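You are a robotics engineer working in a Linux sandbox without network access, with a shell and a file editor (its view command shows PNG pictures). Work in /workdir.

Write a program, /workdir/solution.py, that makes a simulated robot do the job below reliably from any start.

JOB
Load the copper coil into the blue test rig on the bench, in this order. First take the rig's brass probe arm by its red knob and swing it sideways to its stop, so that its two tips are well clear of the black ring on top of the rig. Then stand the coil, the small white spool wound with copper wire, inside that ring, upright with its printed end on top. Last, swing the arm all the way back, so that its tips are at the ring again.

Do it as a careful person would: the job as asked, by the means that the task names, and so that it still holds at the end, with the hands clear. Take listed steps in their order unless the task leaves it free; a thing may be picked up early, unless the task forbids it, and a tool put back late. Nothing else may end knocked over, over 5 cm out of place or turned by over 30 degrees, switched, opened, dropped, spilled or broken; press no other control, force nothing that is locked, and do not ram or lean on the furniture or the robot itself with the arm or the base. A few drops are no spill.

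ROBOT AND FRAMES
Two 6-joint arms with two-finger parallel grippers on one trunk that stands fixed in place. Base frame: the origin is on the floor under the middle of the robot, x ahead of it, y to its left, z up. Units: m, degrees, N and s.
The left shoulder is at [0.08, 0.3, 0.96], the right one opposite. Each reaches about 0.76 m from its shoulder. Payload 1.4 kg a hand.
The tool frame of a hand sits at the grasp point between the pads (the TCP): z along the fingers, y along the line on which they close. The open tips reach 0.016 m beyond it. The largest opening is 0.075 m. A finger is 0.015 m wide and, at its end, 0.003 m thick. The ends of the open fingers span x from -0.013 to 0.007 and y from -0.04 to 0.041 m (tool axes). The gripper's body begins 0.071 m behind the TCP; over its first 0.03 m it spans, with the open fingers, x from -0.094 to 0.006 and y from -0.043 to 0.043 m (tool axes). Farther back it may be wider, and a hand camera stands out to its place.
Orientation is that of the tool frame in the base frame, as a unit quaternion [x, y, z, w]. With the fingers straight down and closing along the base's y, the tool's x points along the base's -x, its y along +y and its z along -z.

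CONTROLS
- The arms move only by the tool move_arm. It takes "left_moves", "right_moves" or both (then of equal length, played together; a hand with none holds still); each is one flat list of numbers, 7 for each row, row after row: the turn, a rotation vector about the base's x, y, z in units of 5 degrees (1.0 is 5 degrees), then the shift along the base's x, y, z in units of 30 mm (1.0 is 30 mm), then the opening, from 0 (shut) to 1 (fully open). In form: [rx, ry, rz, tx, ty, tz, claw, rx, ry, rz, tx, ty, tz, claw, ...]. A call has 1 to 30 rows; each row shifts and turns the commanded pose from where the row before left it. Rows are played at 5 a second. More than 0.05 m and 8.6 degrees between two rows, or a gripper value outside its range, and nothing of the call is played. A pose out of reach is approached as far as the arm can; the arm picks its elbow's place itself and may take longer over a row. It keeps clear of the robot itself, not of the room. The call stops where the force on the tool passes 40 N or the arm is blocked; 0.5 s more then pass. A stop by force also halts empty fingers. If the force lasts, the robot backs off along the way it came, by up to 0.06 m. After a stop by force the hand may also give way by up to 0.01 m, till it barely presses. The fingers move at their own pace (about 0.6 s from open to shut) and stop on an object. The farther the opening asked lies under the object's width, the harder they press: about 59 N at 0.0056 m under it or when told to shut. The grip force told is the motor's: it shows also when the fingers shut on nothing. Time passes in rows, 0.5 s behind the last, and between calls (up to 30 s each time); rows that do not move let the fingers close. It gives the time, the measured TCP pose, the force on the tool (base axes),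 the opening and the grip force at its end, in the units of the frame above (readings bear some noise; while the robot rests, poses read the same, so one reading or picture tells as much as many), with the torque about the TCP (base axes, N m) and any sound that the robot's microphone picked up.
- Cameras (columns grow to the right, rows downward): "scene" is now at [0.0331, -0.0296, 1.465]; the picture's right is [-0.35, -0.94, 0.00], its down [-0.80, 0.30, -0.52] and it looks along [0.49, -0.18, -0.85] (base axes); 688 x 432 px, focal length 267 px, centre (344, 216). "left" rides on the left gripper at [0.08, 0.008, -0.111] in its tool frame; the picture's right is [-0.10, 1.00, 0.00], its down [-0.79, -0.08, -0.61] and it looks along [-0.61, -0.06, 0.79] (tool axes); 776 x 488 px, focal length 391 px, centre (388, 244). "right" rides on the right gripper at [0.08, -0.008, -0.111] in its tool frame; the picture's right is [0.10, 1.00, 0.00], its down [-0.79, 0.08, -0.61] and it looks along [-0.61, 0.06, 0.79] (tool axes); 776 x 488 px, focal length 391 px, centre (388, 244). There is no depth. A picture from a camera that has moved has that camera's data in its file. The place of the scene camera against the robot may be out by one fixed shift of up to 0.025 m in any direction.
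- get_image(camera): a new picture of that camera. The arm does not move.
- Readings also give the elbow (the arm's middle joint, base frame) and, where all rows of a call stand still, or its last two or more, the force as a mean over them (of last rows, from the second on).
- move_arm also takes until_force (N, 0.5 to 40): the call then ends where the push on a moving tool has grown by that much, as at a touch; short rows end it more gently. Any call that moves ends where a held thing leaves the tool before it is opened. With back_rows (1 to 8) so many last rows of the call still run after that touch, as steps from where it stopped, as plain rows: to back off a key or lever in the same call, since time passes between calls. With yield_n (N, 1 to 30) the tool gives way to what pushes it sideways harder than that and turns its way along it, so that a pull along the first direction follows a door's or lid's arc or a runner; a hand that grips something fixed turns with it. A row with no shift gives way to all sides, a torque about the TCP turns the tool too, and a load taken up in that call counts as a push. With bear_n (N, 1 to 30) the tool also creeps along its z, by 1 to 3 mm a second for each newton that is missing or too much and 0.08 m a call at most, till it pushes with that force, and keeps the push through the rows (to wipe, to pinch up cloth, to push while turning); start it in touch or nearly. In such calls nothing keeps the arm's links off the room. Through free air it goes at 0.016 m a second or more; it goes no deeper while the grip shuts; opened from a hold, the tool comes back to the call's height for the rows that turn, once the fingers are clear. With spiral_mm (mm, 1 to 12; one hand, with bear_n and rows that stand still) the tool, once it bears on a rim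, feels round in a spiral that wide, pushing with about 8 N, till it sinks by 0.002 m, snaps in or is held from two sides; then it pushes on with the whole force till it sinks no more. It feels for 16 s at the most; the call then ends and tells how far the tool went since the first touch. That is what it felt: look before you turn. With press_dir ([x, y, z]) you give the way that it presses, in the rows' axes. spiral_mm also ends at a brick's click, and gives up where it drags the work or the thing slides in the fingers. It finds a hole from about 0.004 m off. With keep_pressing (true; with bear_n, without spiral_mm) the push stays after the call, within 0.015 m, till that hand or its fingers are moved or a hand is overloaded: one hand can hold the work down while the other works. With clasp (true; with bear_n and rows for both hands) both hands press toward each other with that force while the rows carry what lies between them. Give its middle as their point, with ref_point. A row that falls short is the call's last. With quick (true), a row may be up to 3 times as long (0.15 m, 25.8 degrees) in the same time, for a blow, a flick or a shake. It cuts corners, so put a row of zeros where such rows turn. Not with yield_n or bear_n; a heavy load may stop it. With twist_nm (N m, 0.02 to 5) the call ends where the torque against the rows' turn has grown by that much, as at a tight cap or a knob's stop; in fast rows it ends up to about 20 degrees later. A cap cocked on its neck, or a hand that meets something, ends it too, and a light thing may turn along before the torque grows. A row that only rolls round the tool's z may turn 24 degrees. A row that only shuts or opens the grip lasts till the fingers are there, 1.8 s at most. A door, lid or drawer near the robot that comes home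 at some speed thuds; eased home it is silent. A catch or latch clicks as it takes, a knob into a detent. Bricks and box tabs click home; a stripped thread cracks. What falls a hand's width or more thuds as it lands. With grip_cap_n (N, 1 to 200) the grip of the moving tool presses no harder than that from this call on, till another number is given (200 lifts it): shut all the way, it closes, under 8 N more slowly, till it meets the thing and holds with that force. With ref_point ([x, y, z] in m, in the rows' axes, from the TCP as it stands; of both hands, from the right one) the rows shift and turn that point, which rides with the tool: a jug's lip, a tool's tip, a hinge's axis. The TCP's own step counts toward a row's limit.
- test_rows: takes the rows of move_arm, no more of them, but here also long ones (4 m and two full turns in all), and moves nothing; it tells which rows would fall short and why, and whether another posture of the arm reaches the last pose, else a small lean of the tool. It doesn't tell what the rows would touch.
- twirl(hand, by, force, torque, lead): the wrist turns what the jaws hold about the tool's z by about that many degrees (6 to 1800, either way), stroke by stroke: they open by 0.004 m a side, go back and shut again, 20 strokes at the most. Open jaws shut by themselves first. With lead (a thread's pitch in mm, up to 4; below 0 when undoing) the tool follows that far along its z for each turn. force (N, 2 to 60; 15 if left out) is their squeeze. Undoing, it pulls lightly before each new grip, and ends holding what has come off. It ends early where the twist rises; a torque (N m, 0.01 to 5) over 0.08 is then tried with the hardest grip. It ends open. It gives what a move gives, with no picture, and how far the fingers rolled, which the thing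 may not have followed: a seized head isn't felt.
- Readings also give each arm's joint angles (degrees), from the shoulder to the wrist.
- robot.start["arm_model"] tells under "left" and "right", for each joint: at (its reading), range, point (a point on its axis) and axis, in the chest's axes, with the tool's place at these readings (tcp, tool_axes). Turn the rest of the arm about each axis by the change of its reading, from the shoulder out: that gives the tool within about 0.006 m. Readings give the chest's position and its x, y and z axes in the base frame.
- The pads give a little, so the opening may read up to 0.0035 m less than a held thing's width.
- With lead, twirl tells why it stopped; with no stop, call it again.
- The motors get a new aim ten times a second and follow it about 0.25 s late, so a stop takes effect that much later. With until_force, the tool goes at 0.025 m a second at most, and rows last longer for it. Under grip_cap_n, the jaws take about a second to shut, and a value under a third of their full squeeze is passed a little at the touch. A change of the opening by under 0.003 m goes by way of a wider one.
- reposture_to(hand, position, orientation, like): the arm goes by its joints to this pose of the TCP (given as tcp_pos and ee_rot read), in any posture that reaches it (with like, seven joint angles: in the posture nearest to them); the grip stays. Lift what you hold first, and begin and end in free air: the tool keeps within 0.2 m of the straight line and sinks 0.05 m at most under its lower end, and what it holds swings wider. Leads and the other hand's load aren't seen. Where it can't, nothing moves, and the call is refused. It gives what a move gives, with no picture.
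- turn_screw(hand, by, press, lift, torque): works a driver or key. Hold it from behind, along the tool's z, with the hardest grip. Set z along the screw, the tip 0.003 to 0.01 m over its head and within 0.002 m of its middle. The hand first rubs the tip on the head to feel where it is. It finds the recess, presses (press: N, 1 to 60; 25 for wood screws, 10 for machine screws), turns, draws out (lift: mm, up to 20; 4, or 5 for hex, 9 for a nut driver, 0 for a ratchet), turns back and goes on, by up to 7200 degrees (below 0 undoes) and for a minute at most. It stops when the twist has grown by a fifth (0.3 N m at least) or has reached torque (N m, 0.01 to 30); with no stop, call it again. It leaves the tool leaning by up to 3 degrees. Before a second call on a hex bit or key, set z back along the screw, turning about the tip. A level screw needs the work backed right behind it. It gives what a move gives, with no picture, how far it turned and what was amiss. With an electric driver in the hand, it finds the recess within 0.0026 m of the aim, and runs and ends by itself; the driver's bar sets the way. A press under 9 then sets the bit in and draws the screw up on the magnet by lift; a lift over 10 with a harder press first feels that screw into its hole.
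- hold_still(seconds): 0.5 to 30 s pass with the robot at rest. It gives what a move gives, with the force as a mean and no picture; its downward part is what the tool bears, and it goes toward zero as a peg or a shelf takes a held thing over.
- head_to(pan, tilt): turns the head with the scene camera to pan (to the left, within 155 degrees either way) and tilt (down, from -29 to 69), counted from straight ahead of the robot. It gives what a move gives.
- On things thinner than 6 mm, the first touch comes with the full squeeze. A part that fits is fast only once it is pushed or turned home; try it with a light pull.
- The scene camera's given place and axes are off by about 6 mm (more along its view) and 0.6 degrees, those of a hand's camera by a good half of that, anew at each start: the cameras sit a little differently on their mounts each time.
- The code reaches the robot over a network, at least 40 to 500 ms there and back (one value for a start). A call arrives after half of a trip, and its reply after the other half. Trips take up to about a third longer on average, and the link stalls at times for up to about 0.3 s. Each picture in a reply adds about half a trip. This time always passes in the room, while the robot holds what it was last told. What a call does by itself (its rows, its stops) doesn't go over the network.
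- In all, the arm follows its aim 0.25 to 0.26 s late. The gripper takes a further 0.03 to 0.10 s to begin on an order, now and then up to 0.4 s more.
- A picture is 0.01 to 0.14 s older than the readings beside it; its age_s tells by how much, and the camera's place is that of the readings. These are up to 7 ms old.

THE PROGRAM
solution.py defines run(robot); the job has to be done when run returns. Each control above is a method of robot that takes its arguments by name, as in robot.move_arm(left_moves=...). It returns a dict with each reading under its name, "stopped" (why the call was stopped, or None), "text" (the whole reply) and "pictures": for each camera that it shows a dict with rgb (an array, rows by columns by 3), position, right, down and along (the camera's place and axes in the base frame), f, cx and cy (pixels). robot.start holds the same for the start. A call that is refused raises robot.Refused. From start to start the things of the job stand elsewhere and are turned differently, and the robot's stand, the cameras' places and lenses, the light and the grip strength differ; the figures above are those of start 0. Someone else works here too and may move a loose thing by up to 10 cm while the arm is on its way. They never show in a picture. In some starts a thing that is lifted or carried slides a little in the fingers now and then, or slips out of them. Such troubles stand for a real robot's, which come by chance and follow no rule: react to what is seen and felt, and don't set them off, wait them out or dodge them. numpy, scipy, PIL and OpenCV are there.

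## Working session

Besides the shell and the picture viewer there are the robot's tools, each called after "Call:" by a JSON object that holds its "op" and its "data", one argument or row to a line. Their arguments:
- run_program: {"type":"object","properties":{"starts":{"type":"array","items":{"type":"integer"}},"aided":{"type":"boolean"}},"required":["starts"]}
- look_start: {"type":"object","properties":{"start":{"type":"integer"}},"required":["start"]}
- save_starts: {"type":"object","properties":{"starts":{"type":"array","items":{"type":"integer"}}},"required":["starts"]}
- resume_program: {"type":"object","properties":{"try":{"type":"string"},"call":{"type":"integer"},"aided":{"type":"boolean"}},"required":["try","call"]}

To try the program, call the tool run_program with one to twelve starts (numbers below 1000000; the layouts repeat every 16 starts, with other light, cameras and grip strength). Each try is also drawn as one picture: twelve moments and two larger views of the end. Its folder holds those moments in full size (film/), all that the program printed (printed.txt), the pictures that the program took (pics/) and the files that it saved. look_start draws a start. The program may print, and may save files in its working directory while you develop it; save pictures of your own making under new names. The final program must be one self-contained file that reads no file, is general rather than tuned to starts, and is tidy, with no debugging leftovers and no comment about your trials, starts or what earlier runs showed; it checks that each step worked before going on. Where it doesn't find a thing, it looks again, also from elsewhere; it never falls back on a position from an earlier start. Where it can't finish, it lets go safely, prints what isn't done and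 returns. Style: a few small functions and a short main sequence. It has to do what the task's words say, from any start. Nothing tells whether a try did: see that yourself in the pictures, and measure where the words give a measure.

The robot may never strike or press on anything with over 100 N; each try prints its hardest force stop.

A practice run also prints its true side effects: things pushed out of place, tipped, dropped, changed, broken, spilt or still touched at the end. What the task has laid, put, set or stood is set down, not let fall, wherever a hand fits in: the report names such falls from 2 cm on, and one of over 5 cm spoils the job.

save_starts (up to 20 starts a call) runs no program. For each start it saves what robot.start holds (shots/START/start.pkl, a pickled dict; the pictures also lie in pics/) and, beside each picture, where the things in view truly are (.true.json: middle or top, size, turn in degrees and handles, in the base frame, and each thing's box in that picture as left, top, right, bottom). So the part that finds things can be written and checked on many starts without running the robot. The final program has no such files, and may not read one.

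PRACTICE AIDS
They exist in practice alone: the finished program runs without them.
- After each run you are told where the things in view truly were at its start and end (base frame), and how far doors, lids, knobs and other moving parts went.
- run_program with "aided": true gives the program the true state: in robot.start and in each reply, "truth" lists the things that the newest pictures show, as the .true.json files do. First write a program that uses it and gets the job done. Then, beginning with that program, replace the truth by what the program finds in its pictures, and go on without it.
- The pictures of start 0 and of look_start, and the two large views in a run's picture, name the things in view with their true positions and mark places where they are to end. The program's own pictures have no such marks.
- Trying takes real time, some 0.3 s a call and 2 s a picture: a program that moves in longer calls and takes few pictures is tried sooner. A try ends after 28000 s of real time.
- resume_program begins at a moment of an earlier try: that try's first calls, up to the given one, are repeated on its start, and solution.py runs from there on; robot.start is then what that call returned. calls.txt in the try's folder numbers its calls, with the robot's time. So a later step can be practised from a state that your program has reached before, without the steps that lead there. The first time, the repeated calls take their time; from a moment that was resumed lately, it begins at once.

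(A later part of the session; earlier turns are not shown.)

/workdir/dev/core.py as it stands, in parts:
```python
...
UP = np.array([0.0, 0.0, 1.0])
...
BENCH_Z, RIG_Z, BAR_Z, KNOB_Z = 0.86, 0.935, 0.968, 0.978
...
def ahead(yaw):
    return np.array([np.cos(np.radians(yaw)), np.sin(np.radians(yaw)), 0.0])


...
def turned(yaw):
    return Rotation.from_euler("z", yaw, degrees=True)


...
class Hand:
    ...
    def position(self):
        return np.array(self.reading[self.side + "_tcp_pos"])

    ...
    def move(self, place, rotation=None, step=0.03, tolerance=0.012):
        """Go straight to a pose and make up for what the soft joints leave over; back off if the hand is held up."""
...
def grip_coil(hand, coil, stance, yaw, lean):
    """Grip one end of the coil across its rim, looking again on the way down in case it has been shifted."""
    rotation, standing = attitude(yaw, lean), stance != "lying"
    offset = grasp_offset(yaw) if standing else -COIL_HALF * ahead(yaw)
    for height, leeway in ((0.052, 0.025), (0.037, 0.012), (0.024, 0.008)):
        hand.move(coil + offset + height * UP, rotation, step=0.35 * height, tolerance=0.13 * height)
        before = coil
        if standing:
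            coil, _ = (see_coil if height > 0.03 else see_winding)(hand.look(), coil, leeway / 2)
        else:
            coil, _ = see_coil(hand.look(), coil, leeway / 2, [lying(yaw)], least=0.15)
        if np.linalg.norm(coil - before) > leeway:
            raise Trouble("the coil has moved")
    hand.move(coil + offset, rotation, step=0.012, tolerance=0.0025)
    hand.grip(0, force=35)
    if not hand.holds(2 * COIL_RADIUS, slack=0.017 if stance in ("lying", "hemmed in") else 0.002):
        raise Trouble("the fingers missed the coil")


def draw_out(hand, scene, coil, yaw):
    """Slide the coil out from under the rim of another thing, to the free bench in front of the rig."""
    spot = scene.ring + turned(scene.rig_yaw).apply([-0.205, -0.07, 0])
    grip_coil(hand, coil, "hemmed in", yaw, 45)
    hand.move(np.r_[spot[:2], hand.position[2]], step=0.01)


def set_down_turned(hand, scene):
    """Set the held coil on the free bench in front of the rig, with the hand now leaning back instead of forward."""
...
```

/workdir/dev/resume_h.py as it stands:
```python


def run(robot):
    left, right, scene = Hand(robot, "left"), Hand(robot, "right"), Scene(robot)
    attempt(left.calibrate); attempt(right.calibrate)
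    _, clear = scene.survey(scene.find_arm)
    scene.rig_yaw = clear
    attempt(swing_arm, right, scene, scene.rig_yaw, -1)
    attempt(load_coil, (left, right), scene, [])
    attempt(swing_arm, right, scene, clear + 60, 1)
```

View /workdir/runs/024_start2009/film.png

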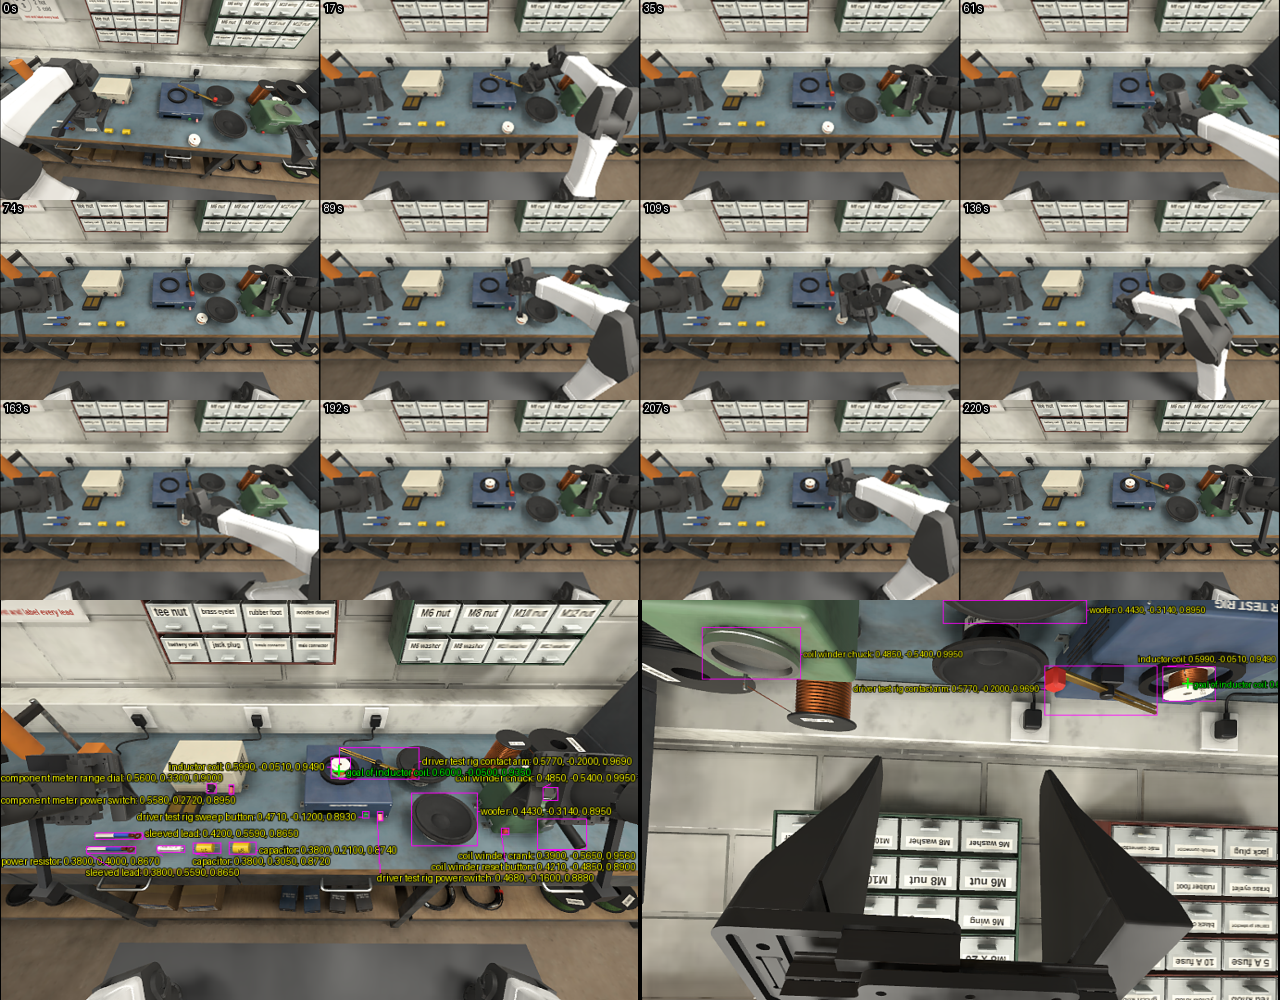

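```bash
cd /workdir; python - <<'EOF'
s=open('dev/core.py').read()
def rep(a,b):
    global s
    assert s.count(a)==1,(a,s.count(a)); s=s.replace(a,b)
rep('''    for height, leeway in ((0.052, 0.025), (0.037, 0.012), (0.024, 0.008)):
        hand.move(coil + offset + height * UP, rotation, step=0.35 * height, tolerance=0.13 * height)
''','''    way_in = UP - 0.7 * ahead(yaw) if stance == "hemmed in" else UP
    for height, leeway in ((0.052, 0.025), (0.037, 0.012), (0.024, 0.008)):
        hand.move(coil + offset + height * way_in, rotation, step=0.35 * height, tolerance=0.13 * height)
''')
rep('''    spot = scene.ring + turned(scene.rig_yaw).apply([-0.205, -0.07, 0])
    grip_coil(hand, coil, "hemmed in", yaw, 45)
    hand.move(np.r_[spot[:2], hand.position[2]], step=0.01)
''','''    grip_coil(hand, coil, "hemmed in", yaw, 45)
    spot = scene.ring + turned(scene.rig_yaw).apply([-0.205, -0.07, hand.position[2] - RIG_Z])
    hand.move(hand.position - 0.02 * (ahead(yaw) + ahead(scene.rig_yaw)) + 0.005 * UP, step=0.01)
    hand.move(spot, step=0.01)
''')
open('dev/core.py','w').write(s)
EOF
cat dev/core.py dev/resume_h.py dev/wrap.py > solution.py; awk 'length>120' dev/core.py
```

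```text
(no output)
```

Call:
{"op": "resume_program", "data": {
  "try": "runs/020_start2009",
  "call": 37
}}

```text
start 2009: the program ran to its end; ended at 214 s after 96 calls; force stops 0; side effects: none; picture: runs/025_start2009/film.png
truly, at the start (base frame, m): driver test rig contact arm middle [0.577, -0.2, 0.969], turned to 60.0 degrees (shut 0.0, open 60.0); inductor coil middle [0.36, -0.136, 0.874], turned -141.0 degrees; driver test rig cradle top [0.6, -0.05, 0.935], turned -90.0 degrees; capacitor middle [0.38, 0.305, 0.872], turned -90.0 degrees; capacitor middle [0.38, 0.21, 0.874], turned -90.0 degrees; coil winder crank middle [0.39, -0.565, 0.956], turned to 0.0 degrees (shut 0.0, open 360.0); power resistor middle [0.38, 0.4, 0.867], turned -90.0 degrees; coil winder reset button middle [0.421, -0.485, 0.89], slid to -0.0 (shut 0.0, open 0.004); coil winder chuck middle [0.485, -0.54, 0.995], turned to 0.0 degrees (shut 0.0, open 360.0); woofer middle [0.44, -0.31, 0.895], turned -90.0 degrees; component meter range dial middle [0.56, 0.33, 0.9], turned to 0.0 degrees (shut 0.0, open 120.0); component meter power switch middle [0.558, 0.272, 0.895], turned to -25.0 degrees (shut -25.0, open 25.0); sleeved lead middle [0.38, 0.559, 0.865], turned -90.0 degrees; sleeved lead middle [0.42, 0.559, 0.865], turned -90.0 degrees; driver test rig power switch middle [0.468, -0.16, 0.888], turned to -25.0 degrees (shut -25.0, open 25.0); coil winder supply spool middle [0.65, -0.54, 0.943], turned to 0.0 degrees (shut 0.0, open 360.0)
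truly, at the end (base frame, m): driver test rig contact arm middle [0.577, -0.2, 0.969], turned to 60.0 degrees (shut 0.0, open 60.0); inductor coil middle [0.602, -0.05, 0.949], turned -134.0 degrees; driver test rig cradle top [0.6, -0.05, 0.935], turned -90.0 degrees; woofer middle [0.44, -0.31, 0.895], turned -90.0 degrees; capacitor middle [0.38, 0.305, 0.872], turned -90.0 degrees; power resistor middle [0.38, 0.4, 0.867], turned -90.0 degrees; coil winder chuck middle [0.485, -0.54, 0.995], turned to 0.0 degrees (shut 0.0, open 360.0); coil winder crank middle [0.39, -0.565, 0.956], turned to 0.0 degrees (shut 0.0, open 360.0); coil winder reset button middle [0.421, -0.485, 0.89], slid to -0.0 (shut 0.0, open 0.004); capacitor middle [0.38, 0.21, 0.874], turned -90.0 degrees; component meter range dial middle [0.56, 0.33, 0.9], turned to 0.0 degrees (shut 0.0, open 120.0); sleeved lead middle [0.38, 0.559, 0.865], turned -90.0 degrees; component meter power switch middle [0.558, 0.272, 0.895], turned to -25.0 degrees (shut -25.0, open 25.0); sleeved lead middle [0.42, 0.559, 0.865], turned -90.0 degrees; driver test rig power switch middle [0.468, -0.16, 0.888], turned to -25.0 degrees (shut -25.0, open 25.0); driver test rig sweep button middle [0.471, -0.12, 0.893], slid to -0.0 (shut 0.0, open 0.004)
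truly, parts that move: driver test rig contact arm turns from 0 (shut) to 60 (open) degrees: 60 at the start, -0 to 60 on the way, 60 at the end; coil winder crank turns from 0 (shut) to 360 (open) degrees: 0 at the start, 0 to 0 on the way, 0 at the end; coil winder reset button slides from 0 (shut) to 4 (open) mm: -0 at the start, -0 to -0 on the way, -0 at the end; coil winder chuck turns from 0 (shut) to 360 (open) degrees: 0 at the start, 0 to 0 on the way, 0 at the end; component meter range dial turns from 0 (shut) to 120 (open) degrees: 0 at the start, 0 to 0 on the way, 0 at the end; component meter power switch turns from -25 (shut) to 25 (open) degrees: -25 at the start, -25 to -25 on the way, -25 at the end; driver test rig power switch turns from -25 (shut) to 25 (open) degrees: -25 at the start, -25 to -25 on the way, -25 at the end; coil winder supply spool turns from 0 (shut) to 360 (open) degrees: 0 at the start, 0 to 0 on the way, 0 at the end
Trying again: the coil was hemmed in.
```

```bash
cd /workdir; cp dev/core.py solution.py; cp dev/core.py dev/final_v2.py; python -m pyflakes solution.py 2>/dev/null; python -c "import ast;ast.parse(open('solution.py').read())"; awk 'length>120' solution.py; sed -n '463,490p;550,575p' solution.py
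```

```text
def grip_coil(hand, coil, stance, yaw, lean):
    """Grip one end of the coil across its rim, looking again on the way down in case it has been shifted."""
    rotation, standing = attitude(yaw, lean), stance != "lying"
    offset = grasp_offset(yaw) if standing else -COIL_HALF * ahead(yaw)
    way_in = UP - 0.7 * ahead(yaw) if stance == "hemmed in" else UP
    for height, leeway in ((0.052, 0.025), (0.037, 0.012), (0.024, 0.008)):
        hand.move(coil + offset + height * way_in, rotation, step=0.35 * height, tolerance=0.13 * height)
        before = coil
        if standing:
            coil, _ = (see_coil if height > 0.03 else see_winding)(hand.look(), coil, leeway / 2)
        else:
            coil, _ = see_coil(hand.look(), coil, leeway / 2, [lying(yaw)], least=0.15)
        if np.linalg.norm(coil - before) > leeway:
            raise Trouble("the coil has moved")
    hand.move(coil + offset, rotation, step=0.012, tolerance=0.0025)
    hand.grip(0, force=35)
    if not hand.holds(2 * COIL_RADIUS, slack=0.017 if stance in ("lying", "hemmed in") else 0.002):
        raise Trouble("the fingers missed the coil")


def draw_out(hand, scene, coil, yaw):
    """Slide the coil out from under the rim of another thing, to the free bench in front of the rig."""
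    grip_coil(hand, coil, "hemmed in", yaw, 45)
    spot = scene.ring + turned(scene.rig_yaw).apply([-0.205, -0.07, hand.position[2] - RIG_Z])
    hand.move(hand.position - 0.02 * (ahead(yaw) + ahead(scene.rig_yaw)) + 0.005 * UP, step=0.01)
    hand.move(spot, step=0.01)


def load_coil(hands, scene, tried):
    """Stand the coil in the ring with the hand that reaches best; tried collects the places and yaws of grips."""
    rough = scene.survey(scene.find_coil)
    hand = min(hands, key=lambda h: max(h.reach_to(scene.ring), h.reach_to(rough) + 0.05) - 0.01 * (h.side == "left"))
    lean = max(45, 50 + 200 * (hand.reach_to(scene.ring) - 0.618))
    clutter = scene.clutter(rough)
    overhang = clutter[within(clutter, STILL, COIL_RADIUS) & (clutter[:, 2] > 0)]
    try:
        coil, stance, leads = look_at_coil(hand, rough)
        if stance == "upright" and len(overhang) > 20:
            draw_out(hand, scene, coil, grasp_yaw(hand, coil, clutter, bearing(overhang.mean(axis=0)), 90, 45, tried))
            raise Trouble("the coil was hemmed in")
        if stance == "upright":
            grip_coil(hand, coil, stance, grasp_yaw(hand, coil, clutter, leads, 90, lean, tried), lean)
            place_coil(hand, scene, lean)
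    finally:
        hand.let_go(RING_OPENING if within(hand.position, scene.ring, RING_OUTER) else MAX_OPENING)
    if stance != "upright":
        turn_coil(hands[0], scene, rough, tried)
        raise Trouble(f"the coil was {stance}")
    if np.linalg.norm(scene.survey(scene.find_coil) - scene.ring - COIL_HALF * UP) > 0.016:
        raise Trouble("the coil is not in the ring")


# ---------------------------------------------------------------- the job
```

Call:
{"op": "run_program", "data": {
  "starts": [3000,3001,3002,3003,3004,3005,3006,3007,3008,3009,3010,3011]
}}

```text
start 3000: the program ran to its end; ended at 121 s after 78 calls; force stops 0; side effects: none; picture: runs/026_start3000/film.png
truly, at the start (base frame, m): driver test rig contact arm middle [0.577, -0.15, 0.969], turned to 60.0 degrees (shut 0.0, open 60.0); inductor coil middle [0.426, 0.159, 0.874], turned 36.0 degrees; driver test rig cradle top [0.6, 0.0, 0.935], turned -90.0 degrees; capacitor middle [0.38, 0.26, 0.874], turned -90.0 degrees; capacitor middle [0.38, 0.355, 0.872], turned -90.0 degrees; power resistor middle [0.38, 0.45, 0.867], turned -90.0 degrees; coil winder crank middle [0.39, -0.515, 0.956], turned to 0.0 degrees (shut 0.0, open 360.0); woofer middle [0.44, -0.26, 0.895], turned -90.0 degrees; coil winder chuck middle [0.485, -0.49, 0.995], turned to 0.0 degrees (shut 0.0, open 360.0); component meter power switch middle [0.558, 0.322, 0.895], turned to -25.0 degrees (shut -25.0, open 25.0); sleeved lead middle [0.38, 0.609, 0.865], turned -90.0 degrees; driver test rig power switch middle [0.468, -0.11, 0.888], turned to -25.0 degrees (shut -25.0, open 25.0); driver test rig sweep button middle [0.471, -0.07, 0.893], slid to -0.0 (shut 0.0,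 open 0.004); woofer middle [0.64, -0.26, 0.895], turned -90.0 degrees; coil winder supply spool middle [0.65, -0.49, 0.943], turned to 0.0 degrees (shut 0.0, open 360.0); crossover drawer middle [0.504, -0.66, 0.73], slid to 0.0 (shut 0.0, open 0.38)
truly, at the end (base frame, m): driver test rig contact arm middle [0.577, -0.15, 0.969], turned to 60.0 degrees (shut 0.0, open 60.0); inductor coil middle [0.6, 0.0, 0.949], turned 23.0 degrees; driver test rig cradle top [0.6, 0.0, 0.935], turned -90.0 degrees; coil winder crank middle [0.39, -0.515, 0.956], turned to 0.0 degrees (shut 0.0, open 360.0); coil winder chuck middle [0.485, -0.49, 0.995], turned to 0.0 degrees (shut 0.0, open 360.0); capacitor middle [0.38, 0.355, 0.872], turned -90.0 degrees; capacitor middle [0.38, 0.26, 0.874], turned -90.0 degrees; coil winder reset button middle [0.421, -0.435, 0.89], slid to -0.0 (shut 0.0, open 0.004); power resistor middle [0.38, 0.45, 0.867], turned -90.0 degrees; woofer middle [0.44, -0.26, 0.895], turned -90.0 degrees; component meter range dial middle [0.56, 0.38, 0.9], turned to 0.0 degrees (shut 0.0, open 120.0); component meter power switch middle [0.558, 0.322, 0.895], turned to -25.0 degrees (shut -25.0, open 25.0); sleeved lead middle [0.38, 0.609, 0.865], turned -90.0 degrees; sleeved lead middle [0.42, 0.609, 0.865], turned -90.0 degrees; driver test rig power switch middle [0.468, -0.11, 0.888], turned to -25.0 degrees (shut -25.0, open 25.0); coil winder supply spool middle [0.65, -0.49, 0.943], turned to 0.0 degrees (shut 0.0, open 360.0)
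truly, parts that move: driver test rig contact arm turns from 0 (shut) to 60 (open) degrees: 60 at the start, -0 to 60 on the way, 60 at the end; coil winder crank turns from 0 (shut) to 360 (open) degrees: 0 at the start, 0 to 0 on the way, 0 at the end; coil winder chuck turns from 0 (shut) to 360 (open) degrees: 0 at the start, 0 to 0 on the way, 0 at the end; component meter power switch turns from -25 (shut) to 25 (open) degrees: -25 at the start, -25 to -25 on the way, -25 at the end; driver test rig power switch turns from -25 (shut) to 25 (open) degrees: -25 at the start, -25 to -25 on the way, -25 at the end; driver test rig sweep button slides from 0 (shut) to 4 (open) mm: -0 at the start, -0 to -0 on the way, -0 at the end; coil winder supply spool turns from 0 (shut) to 360 (open) degrees: 0 at the start, 0 to 0 on the way, 0 at the end; crossover drawer slides from 0 (shut) to 380 (open) mm: 0 at the start, 0 to 0 on the way, 0 at the end

start 3001: the program ran to its end; ended at 135 s after 77 calls; force stops 0; side effects: none; picture: runs/026_start3001/film.png
truly, at the start (base frame, m): driver test rig contact arm middle [0.577, -0.2, 0.969], turned to 60.0 degrees (shut 0.0, open 60.0); inductor coil middle [0.36, -0.136, 0.874], turned -141.0 degrees; driver test rig cradle top [0.6, -0.05, 0.935], turned -90.0 degrees; capacitor middle [0.38, 0.305, 0.872], turned -90.0 degrees; capacitor middle [0.38, 0.21, 0.874], turned -90.0 degrees; coil winder crank middle [0.39, -0.565, 0.956], turned to 0.0 degrees (shut 0.0, open 360.0); power resistor middle [0.38, 0.4, 0.867], turned -90.0 degrees; coil winder reset button middle [0.421, -0.485, 0.89], slid to -0.0 (shut 0.0, open 0.004); coil winder chuck middle [0.485, -0.54, 0.995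], turned to 0.0 degrees (shut 0.0, open 360.0); woofer middle [0.44, -0.31, 0.895], turned -90.0 degrees; component meter range dial middle [0.56, 0.33, 0.9], turned to 0.0 degrees (shut 0.0, open 120.0); component meter power switch middle [0.558, 0.272, 0.895], turned to -25.0 degrees (shut -25.0, open 25.0); sleeved lead middle [0.38, 0.559, 0.865], turned -90.0 degrees; sleeved lead middle [0.42, 0.559, 0.865], turned -90.0 degrees; driver test rig power switch middle [0.468, -0.16, 0.888], turned to -25.0 degrees (shut -25.0, open 25.0); coil winder supply spool middle [0.65, -0.54, 0.943], turned to 0.0 degrees (shut 0.0, open 360.0)
truly, at the end (base frame, m): driver test rig contact arm middle [0.577, -0.2, 0.969], turned to 60.0 degrees (shut 0.0, open 60.0); inductor coil middle [0.597, -0.052, 0.949], turned -161.0 degrees; driver test rig cradle top [0.6, -0.05, 0.935], turned -90.0 degrees; woofer middle [0.44, -0.31, 0.895], turned -90.0 degrees; capacitor middle [0.38, 0.305, 0.872], turned -90.0 degrees; power resistor middle [0.38, 0.4, 0.867], turned -90.0 degrees; coil winder chuck middle [0.485, -0.54, 0.995], turned to 0.0 degrees (shut 0.0, open 360.0); coil winder crank middle [0.39, -0.565, 0.956], turned to 0.0 degrees (shut 0.0, open 360.0); coil winder reset button middle [0.421, -0.485, 0.89], slid to -0.0 (shut 0.0, open 0.004); capacitor middle [0.38, 0.21, 0.874], turned -90.0 degrees; component meter range dial middle [0.56, 0.33, 0.9], turned to 0.0 degrees (shut 0.0, open 120.0); sleeved lead middle [0.38, 0.559, 0.865], turned -90.0 degrees; component meter power switch middle [0.558, 0.272, 0.895], turned to -25.0 degrees (shut -25.0, open 25.0); sleeved lead middle [0.42, 0.559, 0.865], turned -90.0 degrees; driver test rig power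 switch middle [0.468, -0.16, 0.888], turned to -25.0 degrees (shut -25.0, open 25.0); driver test rig sweep button middle [0.471, -0.12, 0.893], slid to -0.0 (shut 0.0, open 0.004)
truly, parts that move: driver test rig contact arm turns from 0 (shut) to 60 (open) degrees: 60 at the start, -0 to 60 on the way, 60 at the end; coil winder crank turns from 0 (shut) to 360 (open) degrees: 0 at the start, 0 to 0 on the way, 0 at the end; coil winder reset button slides from 0 (shut) to 4 (open) mm: -0 at the start, -0 to -0 on the way, -0 at the end; coil winder chuck turns from 0 (shut) to 360 (open) degrees: 0 at the start, 0 to 0 on the way, 0 at the end; component meter range dial turns from 0 (shut) to 120 (open) degrees: 0 at the start, 0 to 0 on the way, 0 at the end; component meter power switch turns from -25 (shut) to 25 (open) degrees: -25 at the start, -25 to -25 on the way, -25 at the end; driver test rig power switch turns from -25 (shut) to 25 (open) degrees: -25 at the start, -25 to -25 on the way, -25 at the end; coil winder supply spool turns from 0 (shut) to 360 (open) degrees: 0 at the start, 0 to 0 on the way, 0 at the end

start 3002: the program ran to its end; ended at 151 s after 93 calls; force stops 0; side effects: none; picture: runs/026_start3002/film.png
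truly, at the start (base frame, m): driver test rig contact arm middle [0.577, -0.05, 0.969], turned to 60.0 degrees (shut 0.0, open 60.0); inductor coil middle [0.37, 0.14, 0.874], turned 165.0 degrees; driver test rig cradle top [0.6, 0.1, 0.935], turned -90.0 degrees; capacitor middle [0.38, 0.36, 0.874], turned -90.0 degrees; coil winder crank middle [0.39, -0.415, 0.956], turned to 0.0 degrees (shut 0.0, open 360.0); capacitor middle [0.38, 0.455, 0.872], turned -90.0 degrees; woofer middle [0.44, -0.16, 0.895], turned -90.0 degrees; coil winder chuck middle [0.485, -0.39, 0.995], turned to 0.0 degrees (shut 0.0, open 360.0); power resistor middle [0.38, 0.55, 0.867], turned -90.0 degrees; driver test rig sweep button middle [0.471, 0.03, 0.893], slid to -0.0 (shut 0.0, open 0.004); driver test rig power switch middle [0.468, -0.01, 0.888], turned to -25.0 degrees (shut -25.0, open 25.0); hand tool drawer middle [0.504, 0.08, 0.73], slid to 0.0 (shut 0.0, open 0.38); empty bobbin middle [0.58, -0.53, 0.874], turned 0.0 degrees; coil winder supply spool middle [0.65, -0.39, 0.943], turned to 0.0 degrees (shut 0.0, open 360.0); crossover drawer middle [0.504, -0.56, 0.73], slid to 0.0 (shut 0.0, open 0.38); woofer middle [0.64, -0.16, 0.895], turned -90.0 degrees
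truly, at the end (base frame, m): driver test rig contact arm middle [0.577, -0.05, 0.969], turned to 60.0 degrees (shut 0.0, open 60.0); inductor coil middle [0.599, 0.1, 0.949], turned 147.0 degrees; driver test rig cradle top [0.6, 0.1, 0.935], turned -90.0 degrees; coil winder crank middle [0.39, -0.415, 0.956], turned to 0.0 degrees (shut 0.0, open 360.0); coil winder chuck middle [0.485, -0.39, 0.995], turned to 0.0 degrees (shut 0.0, open 360.0); coil winder reset button middle [0.421, -0.335, 0.89], slid to -0.0 (shut 0.0, open 0.004); capacitor middle [0.38, 0.36, 0.874], turned -90.0 degrees; capacitor middle [0.38, 0.455, 0.872], turned -90.0 degrees; woofer middle [0.44, -0.16, 0.895], turned -90.0 degrees; power resistor middle [0.38, 0.55, 0.867], turned -90.0 degrees; component meter power switch middle [0.558, 0.422, 0.895], turned to -25.0 degrees (shut -25.0, open 25.0); component meter range dial middle [0.56, 0.48, 0.9], turned to 0.0 degrees (shut 0.0, open 120.0); coil winder supply spool middle [0.65, -0.39, 0.943], turned to 0.0 degrees (shut 0.0, open 360.0); empty bobbin middle [0.58, -0.53, 0.874], turned 0.0 degrees; driver test rig sweep button middle [0.471, 0.03, 0.893], slid to -0.0 (shut 0.0, open 0.004); woofer middle [0.64, -0.16, 0.895], turned -90.0 degrees
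truly, parts that move: driver test rig contact arm turns from 0 (shut) to 60 (open) degrees: 60 at the start, -0 to 60 on the way, 60 at the end; coil winder crank turns from 0 (shut) to 360 (open) degrees: 0 at the start, 0 to 0 on the way, 0 at the end; coil winder chuck turns from 0 (shut) to 360 (open) degrees: 0 at the start, 0 to 0 on the way, 0 at the end; driver test rig sweep button slides from 0 (shut) to 4 (open) mm: -0 at the start, -0 to -0 on the way, -0 at the end; driver test rig power switch turns from -25 (shut) to 25 (open) degrees: -25 at the start, -25 to -25 on the way, -25 at the end; hand tool drawer slides from 0 (shut) to 380 (open) mm: 0 at the start, 0 to 0 on the way, 0 at the end; coil winder supply spool turns from 0 (shut) to 360 (open) degrees: 0 at the start, 0 to 0 on the way, 0 at the end; crossover drawer slides from 0 (shut) to 380 (open) mm: 0 at the start, 0 to 0 on the way, 0 at the end
Trying again: the hand camera does not see the coil.

start 3003: the program ran to its end; ended at 132 s after 85 calls; force stops 0; side effects: none; picture: runs/026_start3003/film.png
truly, at the start (base frame, m): driver test rig contact arm middle [0.527, -0.15, 0.969], turned to 60.0 degrees (shut 0.0, open 60.0); inductor coil middle [0.341, -0.109, 0.874], turned 8.0 degrees; driver test rig cradle top [0.55, 0.0, 0.935], turned -90.0 degrees; coil winder crank middle [0.34, -0.515, 0.956], turned to 0.0 degrees (shut 0.0, open 360.0); capacitor middle [0.33, 0.26, 0.874], turned -90.0 degrees; capacitor middle [0.33, 0.355, 0.872], turned -90.0 degrees; coil winder reset button middle [0.371, -0.435, 0.89], slid to -0.0 (shut 0.0, open 0.004); coil winder chuck middle [0.435, -0.49, 0.995], turned to 0.0 degrees (shut 0.0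, open 360.0); power resistor middle [0.33, 0.45, 0.867], turned -90.0 degrees; component meter power switch middle [0.508, 0.322, 0.895], turned to -25.0 degrees (shut -25.0, open 25.0); component meter range dial middle [0.51, 0.38, 0.9], turned to 0.0 degrees (shut 0.0, open 120.0); woofer middle [0.39, -0.26, 0.895], turned -90.0 degrees; sleeved lead middle [0.33, 0.609, 0.865], turned -90.0 degrees; sleeved lead middle [0.37, 0.609, 0.865], turned -90.0 degrees; coil winder supply spool middle [0.6, -0.49, 0.943], turned to 0.0 degrees (shut 0.0, open 360.0); driver test rig sweep button middle [0.421, -0.07, 0.893], slid to -0.0 (shut 0.0, open 0.004)
truly, at the end (base frame, m): driver test rig contact arm middle [0.527, -0.15, 0.969], turned to 60.0 degrees (shut 0.0, open 60.0); inductor coil middle [0.552, -0.003, 0.949], turned 14.0 degrees; driver test rig cradle top [0.55, 0.0, 0.935], turned -90.0 degrees; coil winder chuck middle [0.435, -0.49, 0.995], turned to 0.0 degrees (shut 0.0, open 360.0); coil winder crank middle [0.34, -0.515, 0.956], turned to 0.0 degrees (shut 0.0, open 360.0); capacitor middle [0.33, 0.355, 0.872], turned -90.0 degrees; woofer middle [0.39, -0.26, 0.895], turned -90.0 degrees; coil winder reset button middle [0.371, -0.435, 0.89], slid to -0.0 (shut 0.0, open 0.004); capacitor middle [0.33, 0.26, 0.874], turned -90.0 degrees; power resistor middle [0.33, 0.45, 0.867], turned -90.0 degrees; component meter range dial middle [0.51, 0.38, 0.9], turned to 0.0 degrees (shut 0.0, open 120.0); component meter power switch middle [0.508, 0.322, 0.895], turned to -25.0 degrees (shut -25.0, open 25.0); sleeved lead middle [0.33, 0.609, 0.865], turned -90.0 degrees; coil winder supply spool middle [0.6, -0.49, 0.943], turned to 0.0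 degrees (shut 0.0, open 360.0); sleeved lead middle [0.37, 0.609, 0.865], turned -90.0 degrees; woofer middle [0.59, -0.26, 0.895], turned -90.0 degrees
truly, parts that move: driver test rig contact arm turns from 0 (shut) to 60 (open) degrees: 60 at the start, -0 to 60 on the way, 60 at the end; coil winder crank turns from 0 (shut) to 360 (open) degrees: 0 at the start, 0 to 0 on the way, 0 at the end; coil winder reset button slides from 0 (shut) to 4 (open) mm: -0 at the start, -0 to -0 on the way, -0 at the end; coil winder chuck turns from 0 (shut) to 360 (open) degrees: 0 at the start, 0 to 0 on the way, 0 at the end; component meter power switch turns from -25 (shut) to 25 (open) degrees: -25 at the start, -25 to -25 on the way, -25 at the end; component meter range dial turns from 0 (shut) to 120 (open) degrees: 0 at the start, 0 to 0 on the way, 0 at the end; coil winder supply spool turns from 0 (shut) to 360 (open) degrees: 0 at the start, 0 to 0 on the way, 0 at the end; driver test rig sweep button slides from 0 (shut) to 4 (open) mm: -0 at the start, -0 to -0 on the way, -0 at the end

start 3004: the program ran to its end; ended at 183 s after 88 calls; force stops 0; side effects: none; picture: runs/026_start3004/film.png
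truly, at the start (base frame, m): driver test rig contact arm middle [0.527, -0.1, 0.969], turned to 60.0 degrees (shut 0.0, open 60.0); inductor coil middle [0.373, 0.217, 0.874], turned -65.0 degrees; driver test rig cradle top [0.55, 0.05, 0.935], turned -90.0 degrees; coil winder crank middle [0.34, -0.465, 0.956], turned to 0.0 degrees (shut 0.0, open 360.0); capacitor middle [0.33, 0.31, 0.874], turned -90.0 degrees; capacitor middle [0.33, 0.405, 0.872], turned -90.0 degrees; coil winder chuck middle [0.435, -0.44, 0.995], turned to 0.0 degrees (shut 0.0, open 360.0); coil winder reset button middle [0.371, -0.385, 0.89], slid to -0.0 (shut 0.0, open 0.004); component meter power switch middle [0.508, 0.372, 0.895], turned to -25.0 degrees (shut -25.0, open 25.0); power resistor middle [0.33, 0.5, 0.867], turned -90.0 degrees; woofer middle [0.39, -0.21, 0.895], turned -90.0 degrees; empty bobbin middle [0.53, -0.58, 0.874], turned 0.0 degrees; driver test rig sweep button middle [0.421, -0.02, 0.893], slid to -0.0 (shut 0.0, open 0.004); coil winder supply spool middle [0.6, -0.44, 0.943], turned to 0.0 degrees (shut 0.0, open 360.0); sleeved lead middle [0.33, 0.659, 0.865], turned -90.0 degrees; crossover drawer middle [0.454, -0.61, 0.73], slid to 0.0 (shut 0.0, open 0.38)
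truly, at the end (base frame, m): driver test rig contact arm middle [0.527, -0.1, 0.969], turned to 60.0 degrees (shut 0.0, open 60.0); inductor coil middle [0.552, 0.047, 0.949], turned -48.0 degrees; driver test rig cradle top [0.55, 0.05, 0.935], turned -90.0 degrees; coil winder chuck middle [0.435, -0.44, 0.995], turned to 0.0 degrees (shut 0.0, open 360.0); coil winder crank middle [0.34, -0.465, 0.956], turned to 0.0 degrees (shut 0.0, open 360.0); coil winder reset button middle [0.371, -0.385, 0.89], slid to -0.0 (shut 0.0, open 0.004); capacitor middle [0.33, 0.31, 0.874], turned -90.0 degrees; capacitor middle [0.33, 0.405, 0.872], turned -90.0 degrees; woofer middle [0.39, -0.21, 0.895], turned -90.0 degrees; component meter power switch middle [0.508, 0.372, 0.895], turned to -25.0 degrees (shut -25.0, open 25.0); power resistor middle [0.33, 0.5, 0.867], turned -90.0 degrees; component meter range dial middle [0.51, 0.43, 0.9], turned to 0.0 degrees (shut 0.0, open 120.0); coil winder supply spool middle [0.6, -0.44, 0.943], turned to 0.0 degrees (shut 0.0, open 360.0); woofer middle [0.59, -0.21, 0.895], turned -90.0 degrees; driver test rig power switch middle [0.418, -0.06, 0.888], turned to -25.0 degrees (shut -25.0, open 25.0); sleeved lead middle [0.33, 0.659, 0.865], turned -90.0 degrees
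truly, parts that move: driver test rig contact arm turns from 0 (shut) to 60 (open) degrees: 60 at the start, -0 to 60 on the way, 60 at the end; coil winder crank turns from 0 (shut) to 360 (open) degrees: 0 at the start, 0 to 0 on the way, 0 at the end; coil winder chuck turns from 0 (shut) to 360 (open) degrees: 0 at the start, 0 to 0 on the way, 0 at the end; coil winder reset button slides from 0 (shut) to 4 (open) mm: -0 at the start, -0 to -0 on the way, -0 at the end; component meter power switch turns from -25 (shut) to 25 (open) degrees: -25 at the start, -25 to -25 on the way, -25 at the end; driver test rig sweep button slides from 0 (shut) to 4 (open) mm: -0 at the start, -0 to -0 on the way, -0 at the end; coil winder supply spool turns from 0 (shut) to 360 (open) degrees: 0 at the start, 0 to 0 on the way, 0 at the end; crossover drawer slides from 0 (shut) to 380 (open) mm: 0 at the start, 0 to 0 on the way, 0 at the end
Trying again: the hand camera does not see the coil.

start 3005: the program ran to its end; ended at 129 s after 87 calls; force stops 0; side effects: none; picture: runs/026_start3005/film.png
truly, at the start (base frame, m): driver test rig contact arm middle [0.577, -0.15, 0.969], turned to 60.0 degrees (shut 0.0, open 60.0); inductor coil middle [0.42, -0.055, 0.874], turned 111.0 degrees; driver test rig cradle top [0.6, 0.0, 0.935], turned -90.0 degrees; capacitor middle [0.38, 0.26, 0.874], turned -90.0 degrees; capacitor middle [0.38, 0.355, 0.872], turned -90.0 degrees; power resistor middle [0.38, 0.45, 0.867], turned -90.0 degrees; coil winder crank middle [0.39, -0.515, 0.956], turned to 0.0 degrees (shut 0.0, open 360.0); woofer middle [0.44, -0.26, 0.895], turned -90.0 degrees; coil winder chuck middle [0.485, -0.49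, 0.995], turned to 0.0 degrees (shut 0.0, open 360.0); component meter power switch middle [0.558, 0.322, 0.895], turned to -25.0 degrees (shut -25.0, open 25.0); component meter range dial middle [0.56, 0.38, 0.9], turned to 0.0 degrees (shut 0.0, open 120.0); driver test rig power switch middle [0.468, -0.11, 0.888], turned to -25.0 degrees (shut -25.0, open 25.0); sleeved lead middle [0.38, 0.609, 0.865], turned -90.0 degrees; sleeved lead middle [0.42, 0.609, 0.865], turned -90.0 degrees; driver test rig sweep button middle [0.471, -0.07, 0.893], slid to -0.0 (shut 0.0, open 0.004); woofer middle [0.64, -0.26, 0.895], turned -90.0 degrees
truly, at the end (base frame, m): driver test rig contact arm middle [0.577, -0.15, 0.969], turned to 60.0 degrees (shut 0.0, open 60.0); inductor coil middle [0.599, 0.0, 0.949], turned 109.0 degrees; driver test rig cradle top [0.6, 0.0, 0.935], turned -90.0 degrees; coil winder crank middle [0.39, -0.515, 0.956], turned to 0.0 degrees (shut 0.0, open 360.0); coil winder chuck middle [0.485, -0.49, 0.995], turned to 0.0 degrees (shut 0.0, open 360.0); coil winder reset button middle [0.421, -0.435, 0.89], slid to -0.0 (shut 0.0, open 0.004); woofer middle [0.44, -0.26, 0.895], turned -90.0 degrees; capacitor middle [0.38, 0.355, 0.872], turned -90.0 degrees; capacitor middle [0.38, 0.26, 0.874], turned -90.0 degrees; power resistor middle [0.38, 0.45, 0.867], turned -90.0 degrees; component meter range dial middle [0.56, 0.38, 0.9], turned to 0.0 degrees (shut 0.0, open 120.0); component meter power switch middle [0.558, 0.322, 0.895], turned to -25.0 degrees (shut -25.0, open 25.0); sleeved lead middle [0.38, 0.609, 0.865], turned -90.0 degrees; driver test rig power switch middle [0.468, -0.11, 0.888], turned to -25.0 degrees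 (shut -25.0, open 25.0); sleeved lead middle [0.42, 0.609, 0.865], turned -90.0 degrees; coil winder supply spool middle [0.65, -0.49, 0.943], turned to 0.0 degrees (shut 0.0, open 360.0)
truly, parts that move: driver test rig contact arm turns from 0 (shut) to 60 (open) degrees: 60 at the start, -0 to 60 on the way, 60 at the end; coil winder crank turns from 0 (shut) to 360 (open) degrees: 0 at the start, 0 to 0 on the way, 0 at the end; coil winder chuck turns from 0 (shut) to 360 (open) degrees: 0 at the start, 0 to 0 on the way, 0 at the end; component meter power switch turns from -25 (shut) to 25 (open) degrees: -25 at the start, -25 to -25 on the way, -25 at the end; component meter range dial turns from 0 (shut) to 120 (open) degrees: 0 at the start, 0 to 0 on the way, 0 at the end; driver test rig power switch turns from -25 (shut) to 25 (open) degrees: -25 at the start, -25 to -25 on the way, -25 at the end; driver test rig sweep button slides from 0 (shut) to 4 (open) mm: -0 at the start, -0 to -0 on the way, -0 at the end; coil winder supply spool turns from 0 (shut) to 360 (open) degrees: 0 at the start, 0 to 0 on the way, 0 at the end

start 3006: the program ran to its end; ended at 154 s after 78 calls; force stops 0; side effects: none; picture: runs/026_start3006/film.png
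truly, at the start (base frame, m): driver test rig contact arm middle [0.527, -0.2, 0.969], turned to 60.0 degrees (shut 0.0, open 60.0); inductor coil middle [0.355, -0.11, 0.874], turned 129.0 degrees; driver test rig cradle top [0.55, -0.05, 0.935], turned -90.0 degrees; capacitor middle [0.33, 0.305, 0.872], turned -90.0 degrees; coil winder crank middle [0.34, -0.565, 0.956], turned to 0.0 degrees (shut 0.0, open 360.0); capacitor middle [0.33, 0.21, 0.874], turned -90.0 degrees; power resistor middle [0.33, 0.4, 0.867], turned -90.0 degrees; coil winder reset button middle [0.371, -0.485, 0.89], slid to -0.0 (shut 0.0, open 0.004); coil winder chuck middle [0.435, -0.54, 0.995], turned to 0.0 degrees (shut 0.0, open 360.0); component meter range dial middle [0.51, 0.33, 0.9], turned to 0.0 degrees (shut 0.0, open 120.0); component meter power switch middle [0.508, 0.272, 0.895], turned to -25.0 degrees (shut -25.0, open 25.0); woofer middle [0.39, -0.31, 0.895], turned -90.0 degrees; sleeved lead middle [0.33, 0.559, 0.865], turned -90.0 degrees; sleeved lead middle [0.37, 0.559, 0.865], turned -90.0 degrees; coil winder supply spool middle [0.6, -0.54, 0.943], turned to 0.0 degrees (shut 0.0, open 360.0); driver test rig power switch middle [0.418, -0.16, 0.888], turned to -25.0 degrees (shut -25.0, open 25.0)
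truly, at the end (base frame, m): driver test rig contact arm middle [0.527, -0.2, 0.969], turned to 60.0 degrees (shut 0.0, open 60.0); inductor coil middle [0.553, -0.046, 0.949], turned -177.0 degrees; driver test rig cradle top [0.55, -0.05, 0.935], turned -90.0 degrees; woofer middle [0.39, -0.31, 0.895], turned -90.0 degrees; capacitor middle [0.33, 0.305, 0.872], turned -90.0 degrees; coil winder chuck middle [0.435, -0.54, 0.995], turned to 0.0 degrees (shut 0.0, open 360.0); power resistor middle [0.33, 0.4, 0.867], turned -90.0 degrees; coil winder crank middle [0.34, -0.565, 0.956], turned to 0.0 degrees (shut 0.0, open 360.0); coil winder reset button middle [0.371, -0.485, 0.89], slid to -0.0 (shut 0.0, open 0.004); capacitor middle [0.33, 0.21, 0.874], turned -90.0 degrees; component meter range dial middle [0.51, 0.33, 0.9], turned to 0.0 degrees (shut 0.0, open 120.0); component meter power switch middle [0.508, 0.272, 0.895], turned to -25.0 degrees (shut -25.0, open 25.0); sleeved lead middle [0.33, 0.559, 0.865], turned -90.0 degrees; sleeved lead middle [0.37, 0.559, 0.865], turned -90.0 degrees; driver test rig power switch middle [0.418, -0.16, 0.888], turned to -25.0 degrees (shut -25.0, open 25.0); woofer middle [0.59, -0.31, 0.895], turned -90.0 degrees
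truly, parts that move: driver test rig contact arm turns from 0 (shut) to 60 (open) degrees: 60 at the start, -0 to 60 on the way, 60 at the end; coil winder crank turns from 0 (shut) to 360 (open) degrees: 0 at the start, 0 to 0 on the way, 0 at the end; coil winder reset button slides from 0 (shut) to 4 (open) mm: -0 at the start, -0 to -0 on the way, -0 at the end; coil winder chuck turns from 0 (shut) to 360 (open) degrees: 0 at the start, 0 to 0 on the way, 0 at the end; component meter range dial turns from 0 (shut) to 120 (open) degrees: 0 at the start, 0 to 0 on the way, 0 at the end; component meter power switch turns from -25 (shut) to 25 (open) degrees: -25 at the start, -25 to -25 on the way, -25 at the end; coil winder supply spool turns from 0 (shut) to 360 (open) degrees: 0 at the start, 0 to 0 on the way, 0 at the end; driver test rig power switch turns from -25 (shut) to 25 (open) degrees: -25 at the start, -25 to -25 on the way, -25 at the end

start 3007: the program ran to its end; ended at 175 s after 99 calls; force stops 0; side effects: none; picture: runs/026_start3007/film.png
truly, at the start (base frame, m): driver test rig contact arm middle [0.577, -0.15, 0.969], turned to 60.0 degrees (shut 0.0, open 60.0); inductor coil middle [0.365, -0.024, 0.874], turned 133.0 degrees; driver test rig cradle top [0.6, 0.0, 0.935], turned -90.0 degrees; capacitor middle [0.38, 0.26, 0.874], turned -90.0 degrees; capacitor middle [0.38, 0.355, 0.872], turned -90.0 degrees; power resistor middle [0.38, 0.45, 0.867], turned -90.0 degrees; coil winder crank middle [0.39, -0.515, 0.956], turned to 0.0 degrees (shut 0.0, open 360.0); woofer middle [0.44, -0.26, 0.895], turned -90.0 degrees; coil winder chuck middle [0.485, -0.49, 0.995], turned to 0.0 degrees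 (shut 0.0, open 360.0); component meter power switch middle [0.558, 0.322, 0.895], turned to -25.0 degrees (shut -25.0, open 25.0); sleeved lead middle [0.38, 0.609, 0.865], turned -90.0 degrees; driver test rig power switch middle [0.468, -0.11, 0.888], turned to -25.0 degrees (shut -25.0, open 25.0); sleeved lead middle [0.42, 0.609, 0.865], turned -90.0 degrees; driver test rig sweep button middle [0.471, -0.07, 0.893], slid to -0.0 (shut 0.0, open 0.004); woofer middle [0.64, -0.26, 0.895], turned -90.0 degrees; coil winder supply spool middle [0.65, -0.49, 0.943], turned to 0.0 degrees (shut 0.0, open 360.0)
truly, at the end (base frame, m): driver test rig contact arm middle [0.577, -0.15, 0.969], turned to 60.0 degrees (shut 0.0, open 60.0); inductor coil middle [0.603, 0.002, 0.949], turned 146.0 degrees; driver test rig cradle top [0.6, 0.0, 0.935], turned -90.0 degrees; coil winder crank middle [0.39, -0.515, 0.956], turned to 0.0 degrees (shut 0.0, open 360.0); coil winder chuck middle [0.485, -0.49, 0.995], turned to 0.0 degrees (shut 0.0, open 360.0); coil winder reset button middle [0.421, -0.435, 0.89], slid to -0.0 (shut 0.0, open 0.004); woofer middle [0.44, -0.26, 0.895], turned -90.0 degrees; capacitor middle [0.38, 0.355, 0.872], turned -90.0 degrees; capacitor middle [0.38, 0.26, 0.874], turned -90.0 degrees; power resistor middle [0.38, 0.45, 0.867], turned -90.0 degrees; component meter range dial middle [0.56, 0.38, 0.9], turned to 0.0 degrees (shut 0.0, open 120.0); component meter power switch middle [0.558, 0.322, 0.895], turned to -25.0 degrees (shut -25.0, open 25.0); driver test rig power switch middle [0.468, -0.11, 0.888], turned to -25.0 degrees (shut -25.0, open 25.0); sleeved lead middle [0.38, 0.609, 0.865], turned -90.0 degrees; sleeved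 lead middle [0.42, 0.609, 0.865], turned -90.0 degrees; coil winder supply spool middle [0.65, -0.49, 0.943], turned to 0.0 degrees (shut 0.0, open 360.0)
truly, parts that move: driver test rig contact arm turns from 0 (shut) to 60 (open) degrees: 60 at the start, 0 to 60 on the way, 60 at the end; coil winder crank turns from 0 (shut) to 360 (open) degrees: 0 at the start, 0 to 0 on the way, 0 at the end; coil winder chuck turns from 0 (shut) to 360 (open) degrees: 0 at the start, 0 to 0 on the way, 0 at the end; component meter power switch turns from -25 (shut) to 25 (open) degrees: -25 at the start, -25 to -25 on the way, -25 at the end; driver test rig power switch turns from -25 (shut) to 25 (open) degrees: -25 at the start, -25 to -25 on the way, -25 at the end; driver test rig sweep button slides from 0 (shut) to 4 (open) mm: -0 at the start, -0 to -0 on the way, -0 at the end; coil winder supply spool turns from 0 (shut) to 360 (open) degrees: 0 at the start, 0 to 0 on the way, 0 at the end; component meter range dial turns from 0 (shut) to 120 (open) degrees: 0 at the start, 0 to 0 on the way, 0 at the end
Trying again: the left hand was stopped: stopped in row 7 (left hand): the held thing left the tool; the commanded pose is now the measured one.

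start 3008: the program ran to its end; ended at 125 s after 79 calls; force stops 0; side effects: none; picture: runs/026_start3008/film.png
truly, at the start (base frame, m): driver test rig contact arm middle [0.527, -0.15, 0.969], turned to 60.0 degrees (shut 0.0, open 60.0); inductor coil middle [0.366, 0.086, 0.874], turned 83.0 degrees; driver test rig cradle top [0.55, 0.0, 0.935], turned -90.0 degrees; coil winder crank middle [0.34, -0.515, 0.956], turned to 0.0 degrees (shut 0.0, open 360.0); capacitor middle [0.33, 0.26, 0.874], turned -90.0 degrees; capacitor middle [0.33, 0.355, 0.872], turned -90.0 degrees; coil winder reset button middle [0.371, -0.435, 0.89], slid to -0.0 (shut 0.0, open 0.004); coil winder chuck middle [0.435, -0.49, 0.995], turned to 0.0 degrees (shut 0.0, open 360.0); power resistor middle [0.33, 0.45, 0.867], turned -90.0 degrees; component meter power switch middle [0.508, 0.322, 0.895], turned to -25.0 degrees (shut -25.0, open 25.0); component meter range dial middle [0.51, 0.38, 0.9], turned to 0.0 degrees (shut 0.0, open 120.0); woofer middle [0.39, -0.26, 0.895], turned -90.0 degrees; sleeved lead middle [0.37, 0.609, 0.865], turned -90.0 degrees; coil winder supply spool middle [0.6, -0.49, 0.943], turned to 0.0 degrees (shut 0.0, open 360.0); driver test rig sweep button middle [0.421, -0.07, 0.893], slid to -0.0 (shut 0.0, open 0.004); crossover drawer middle [0.454, -0.66, 0.73], slid to 0.0 (shut 0.0, open 0.38)
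truly, at the end (base frame, m): driver test rig contact arm middle [0.527, -0.15, 0.969], turned to 60.0 degrees (shut 0.0, open 60.0); inductor coil middle [0.551, -0.001, 0.949], turned 14.0 degrees; driver test rig cradle top [0.55, 0.0, 0.935], turned -90.0 degrees; coil winder chuck middle [0.435, -0.49, 0.995], turned to 0.0 degrees (shut 0.0, open 360.0); coil winder crank middle [0.34, -0.515, 0.956], turned to 0.0 degrees (shut 0.0, open 360.0); woofer middle [0.39, -0.26, 0.895], turned -90.0 degrees; coil winder reset button middle [0.371, -0.435, 0.89], slid to -0.0 (shut 0.0, open 0.004); capacitor middle [0.33, 0.355, 0.872], turned -90.0 degrees; capacitor middle [0.33, 0.26, 0.874], turned -90.0 degrees; power resistor middle [0.33, 0.45, 0.867], turned -90.0 degrees; component meter range dial middle [0.51, 0.38, 0.9], turned to 0.0 degrees (shut 0.0, open 120.0); component meter power switch middle [0.508, 0.322, 0.895], turned to -25.0 degrees (shut -25.0, open 25.0); coil winder supply spool middle [0.6, -0.49, 0.943], turned to 0.0 degrees (shut 0.0, open 360.0); woofer middle [0.59, -0.26, 0.895], turned -90.0 degrees; driver test rig power switch middle [0.418, -0.11, 0.888], turned to -25.0 degrees (shut -25.0, open 25.0); sleeved lead middle [0.33, 0.609, 0.865], turned -90.0 degrees
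truly, parts that move: driver test rig contact arm turns from 0 (shut) to 60 (open) degrees: 60 at the start, -0 to 60 on the way, 60 at the end; coil winder crank turns from 0 (shut) to 360 (open) degrees: 0 at the start, 0 to 0 on the way, 0 at the end; coil winder reset button slides from 0 (shut) to 4 (open) mm: -0 at the start, -0 to -0 on the way, -0 at the end; coil winder chuck turns from 0 (shut) to 360 (open) degrees: 0 at the start, 0 to 0 on the way, 0 at the end; component meter power switch turns from -25 (shut) to 25 (open) degrees: -25 at the start, -25 to -25 on the way, -25 at the end; component meter range dial turns from 0 (shut) to 120 (open) degrees: 0 at the start, 0 to 0 on the way, 0 at the end; coil winder supply spool turns from 0 (shut) to 360 (open) degrees: 0 at the start, 0 to 0 on the way, 0 at the end; driver test rig sweep button slides from 0 (shut) to 4 (open) mm: -0 at the start, -0 to -0 on the way, -0 at the end

start 3009: the program ran to its end; ended at 150 s after 82 calls; force stops 0; side effects: none; picture: runs/026_start3009/film.png
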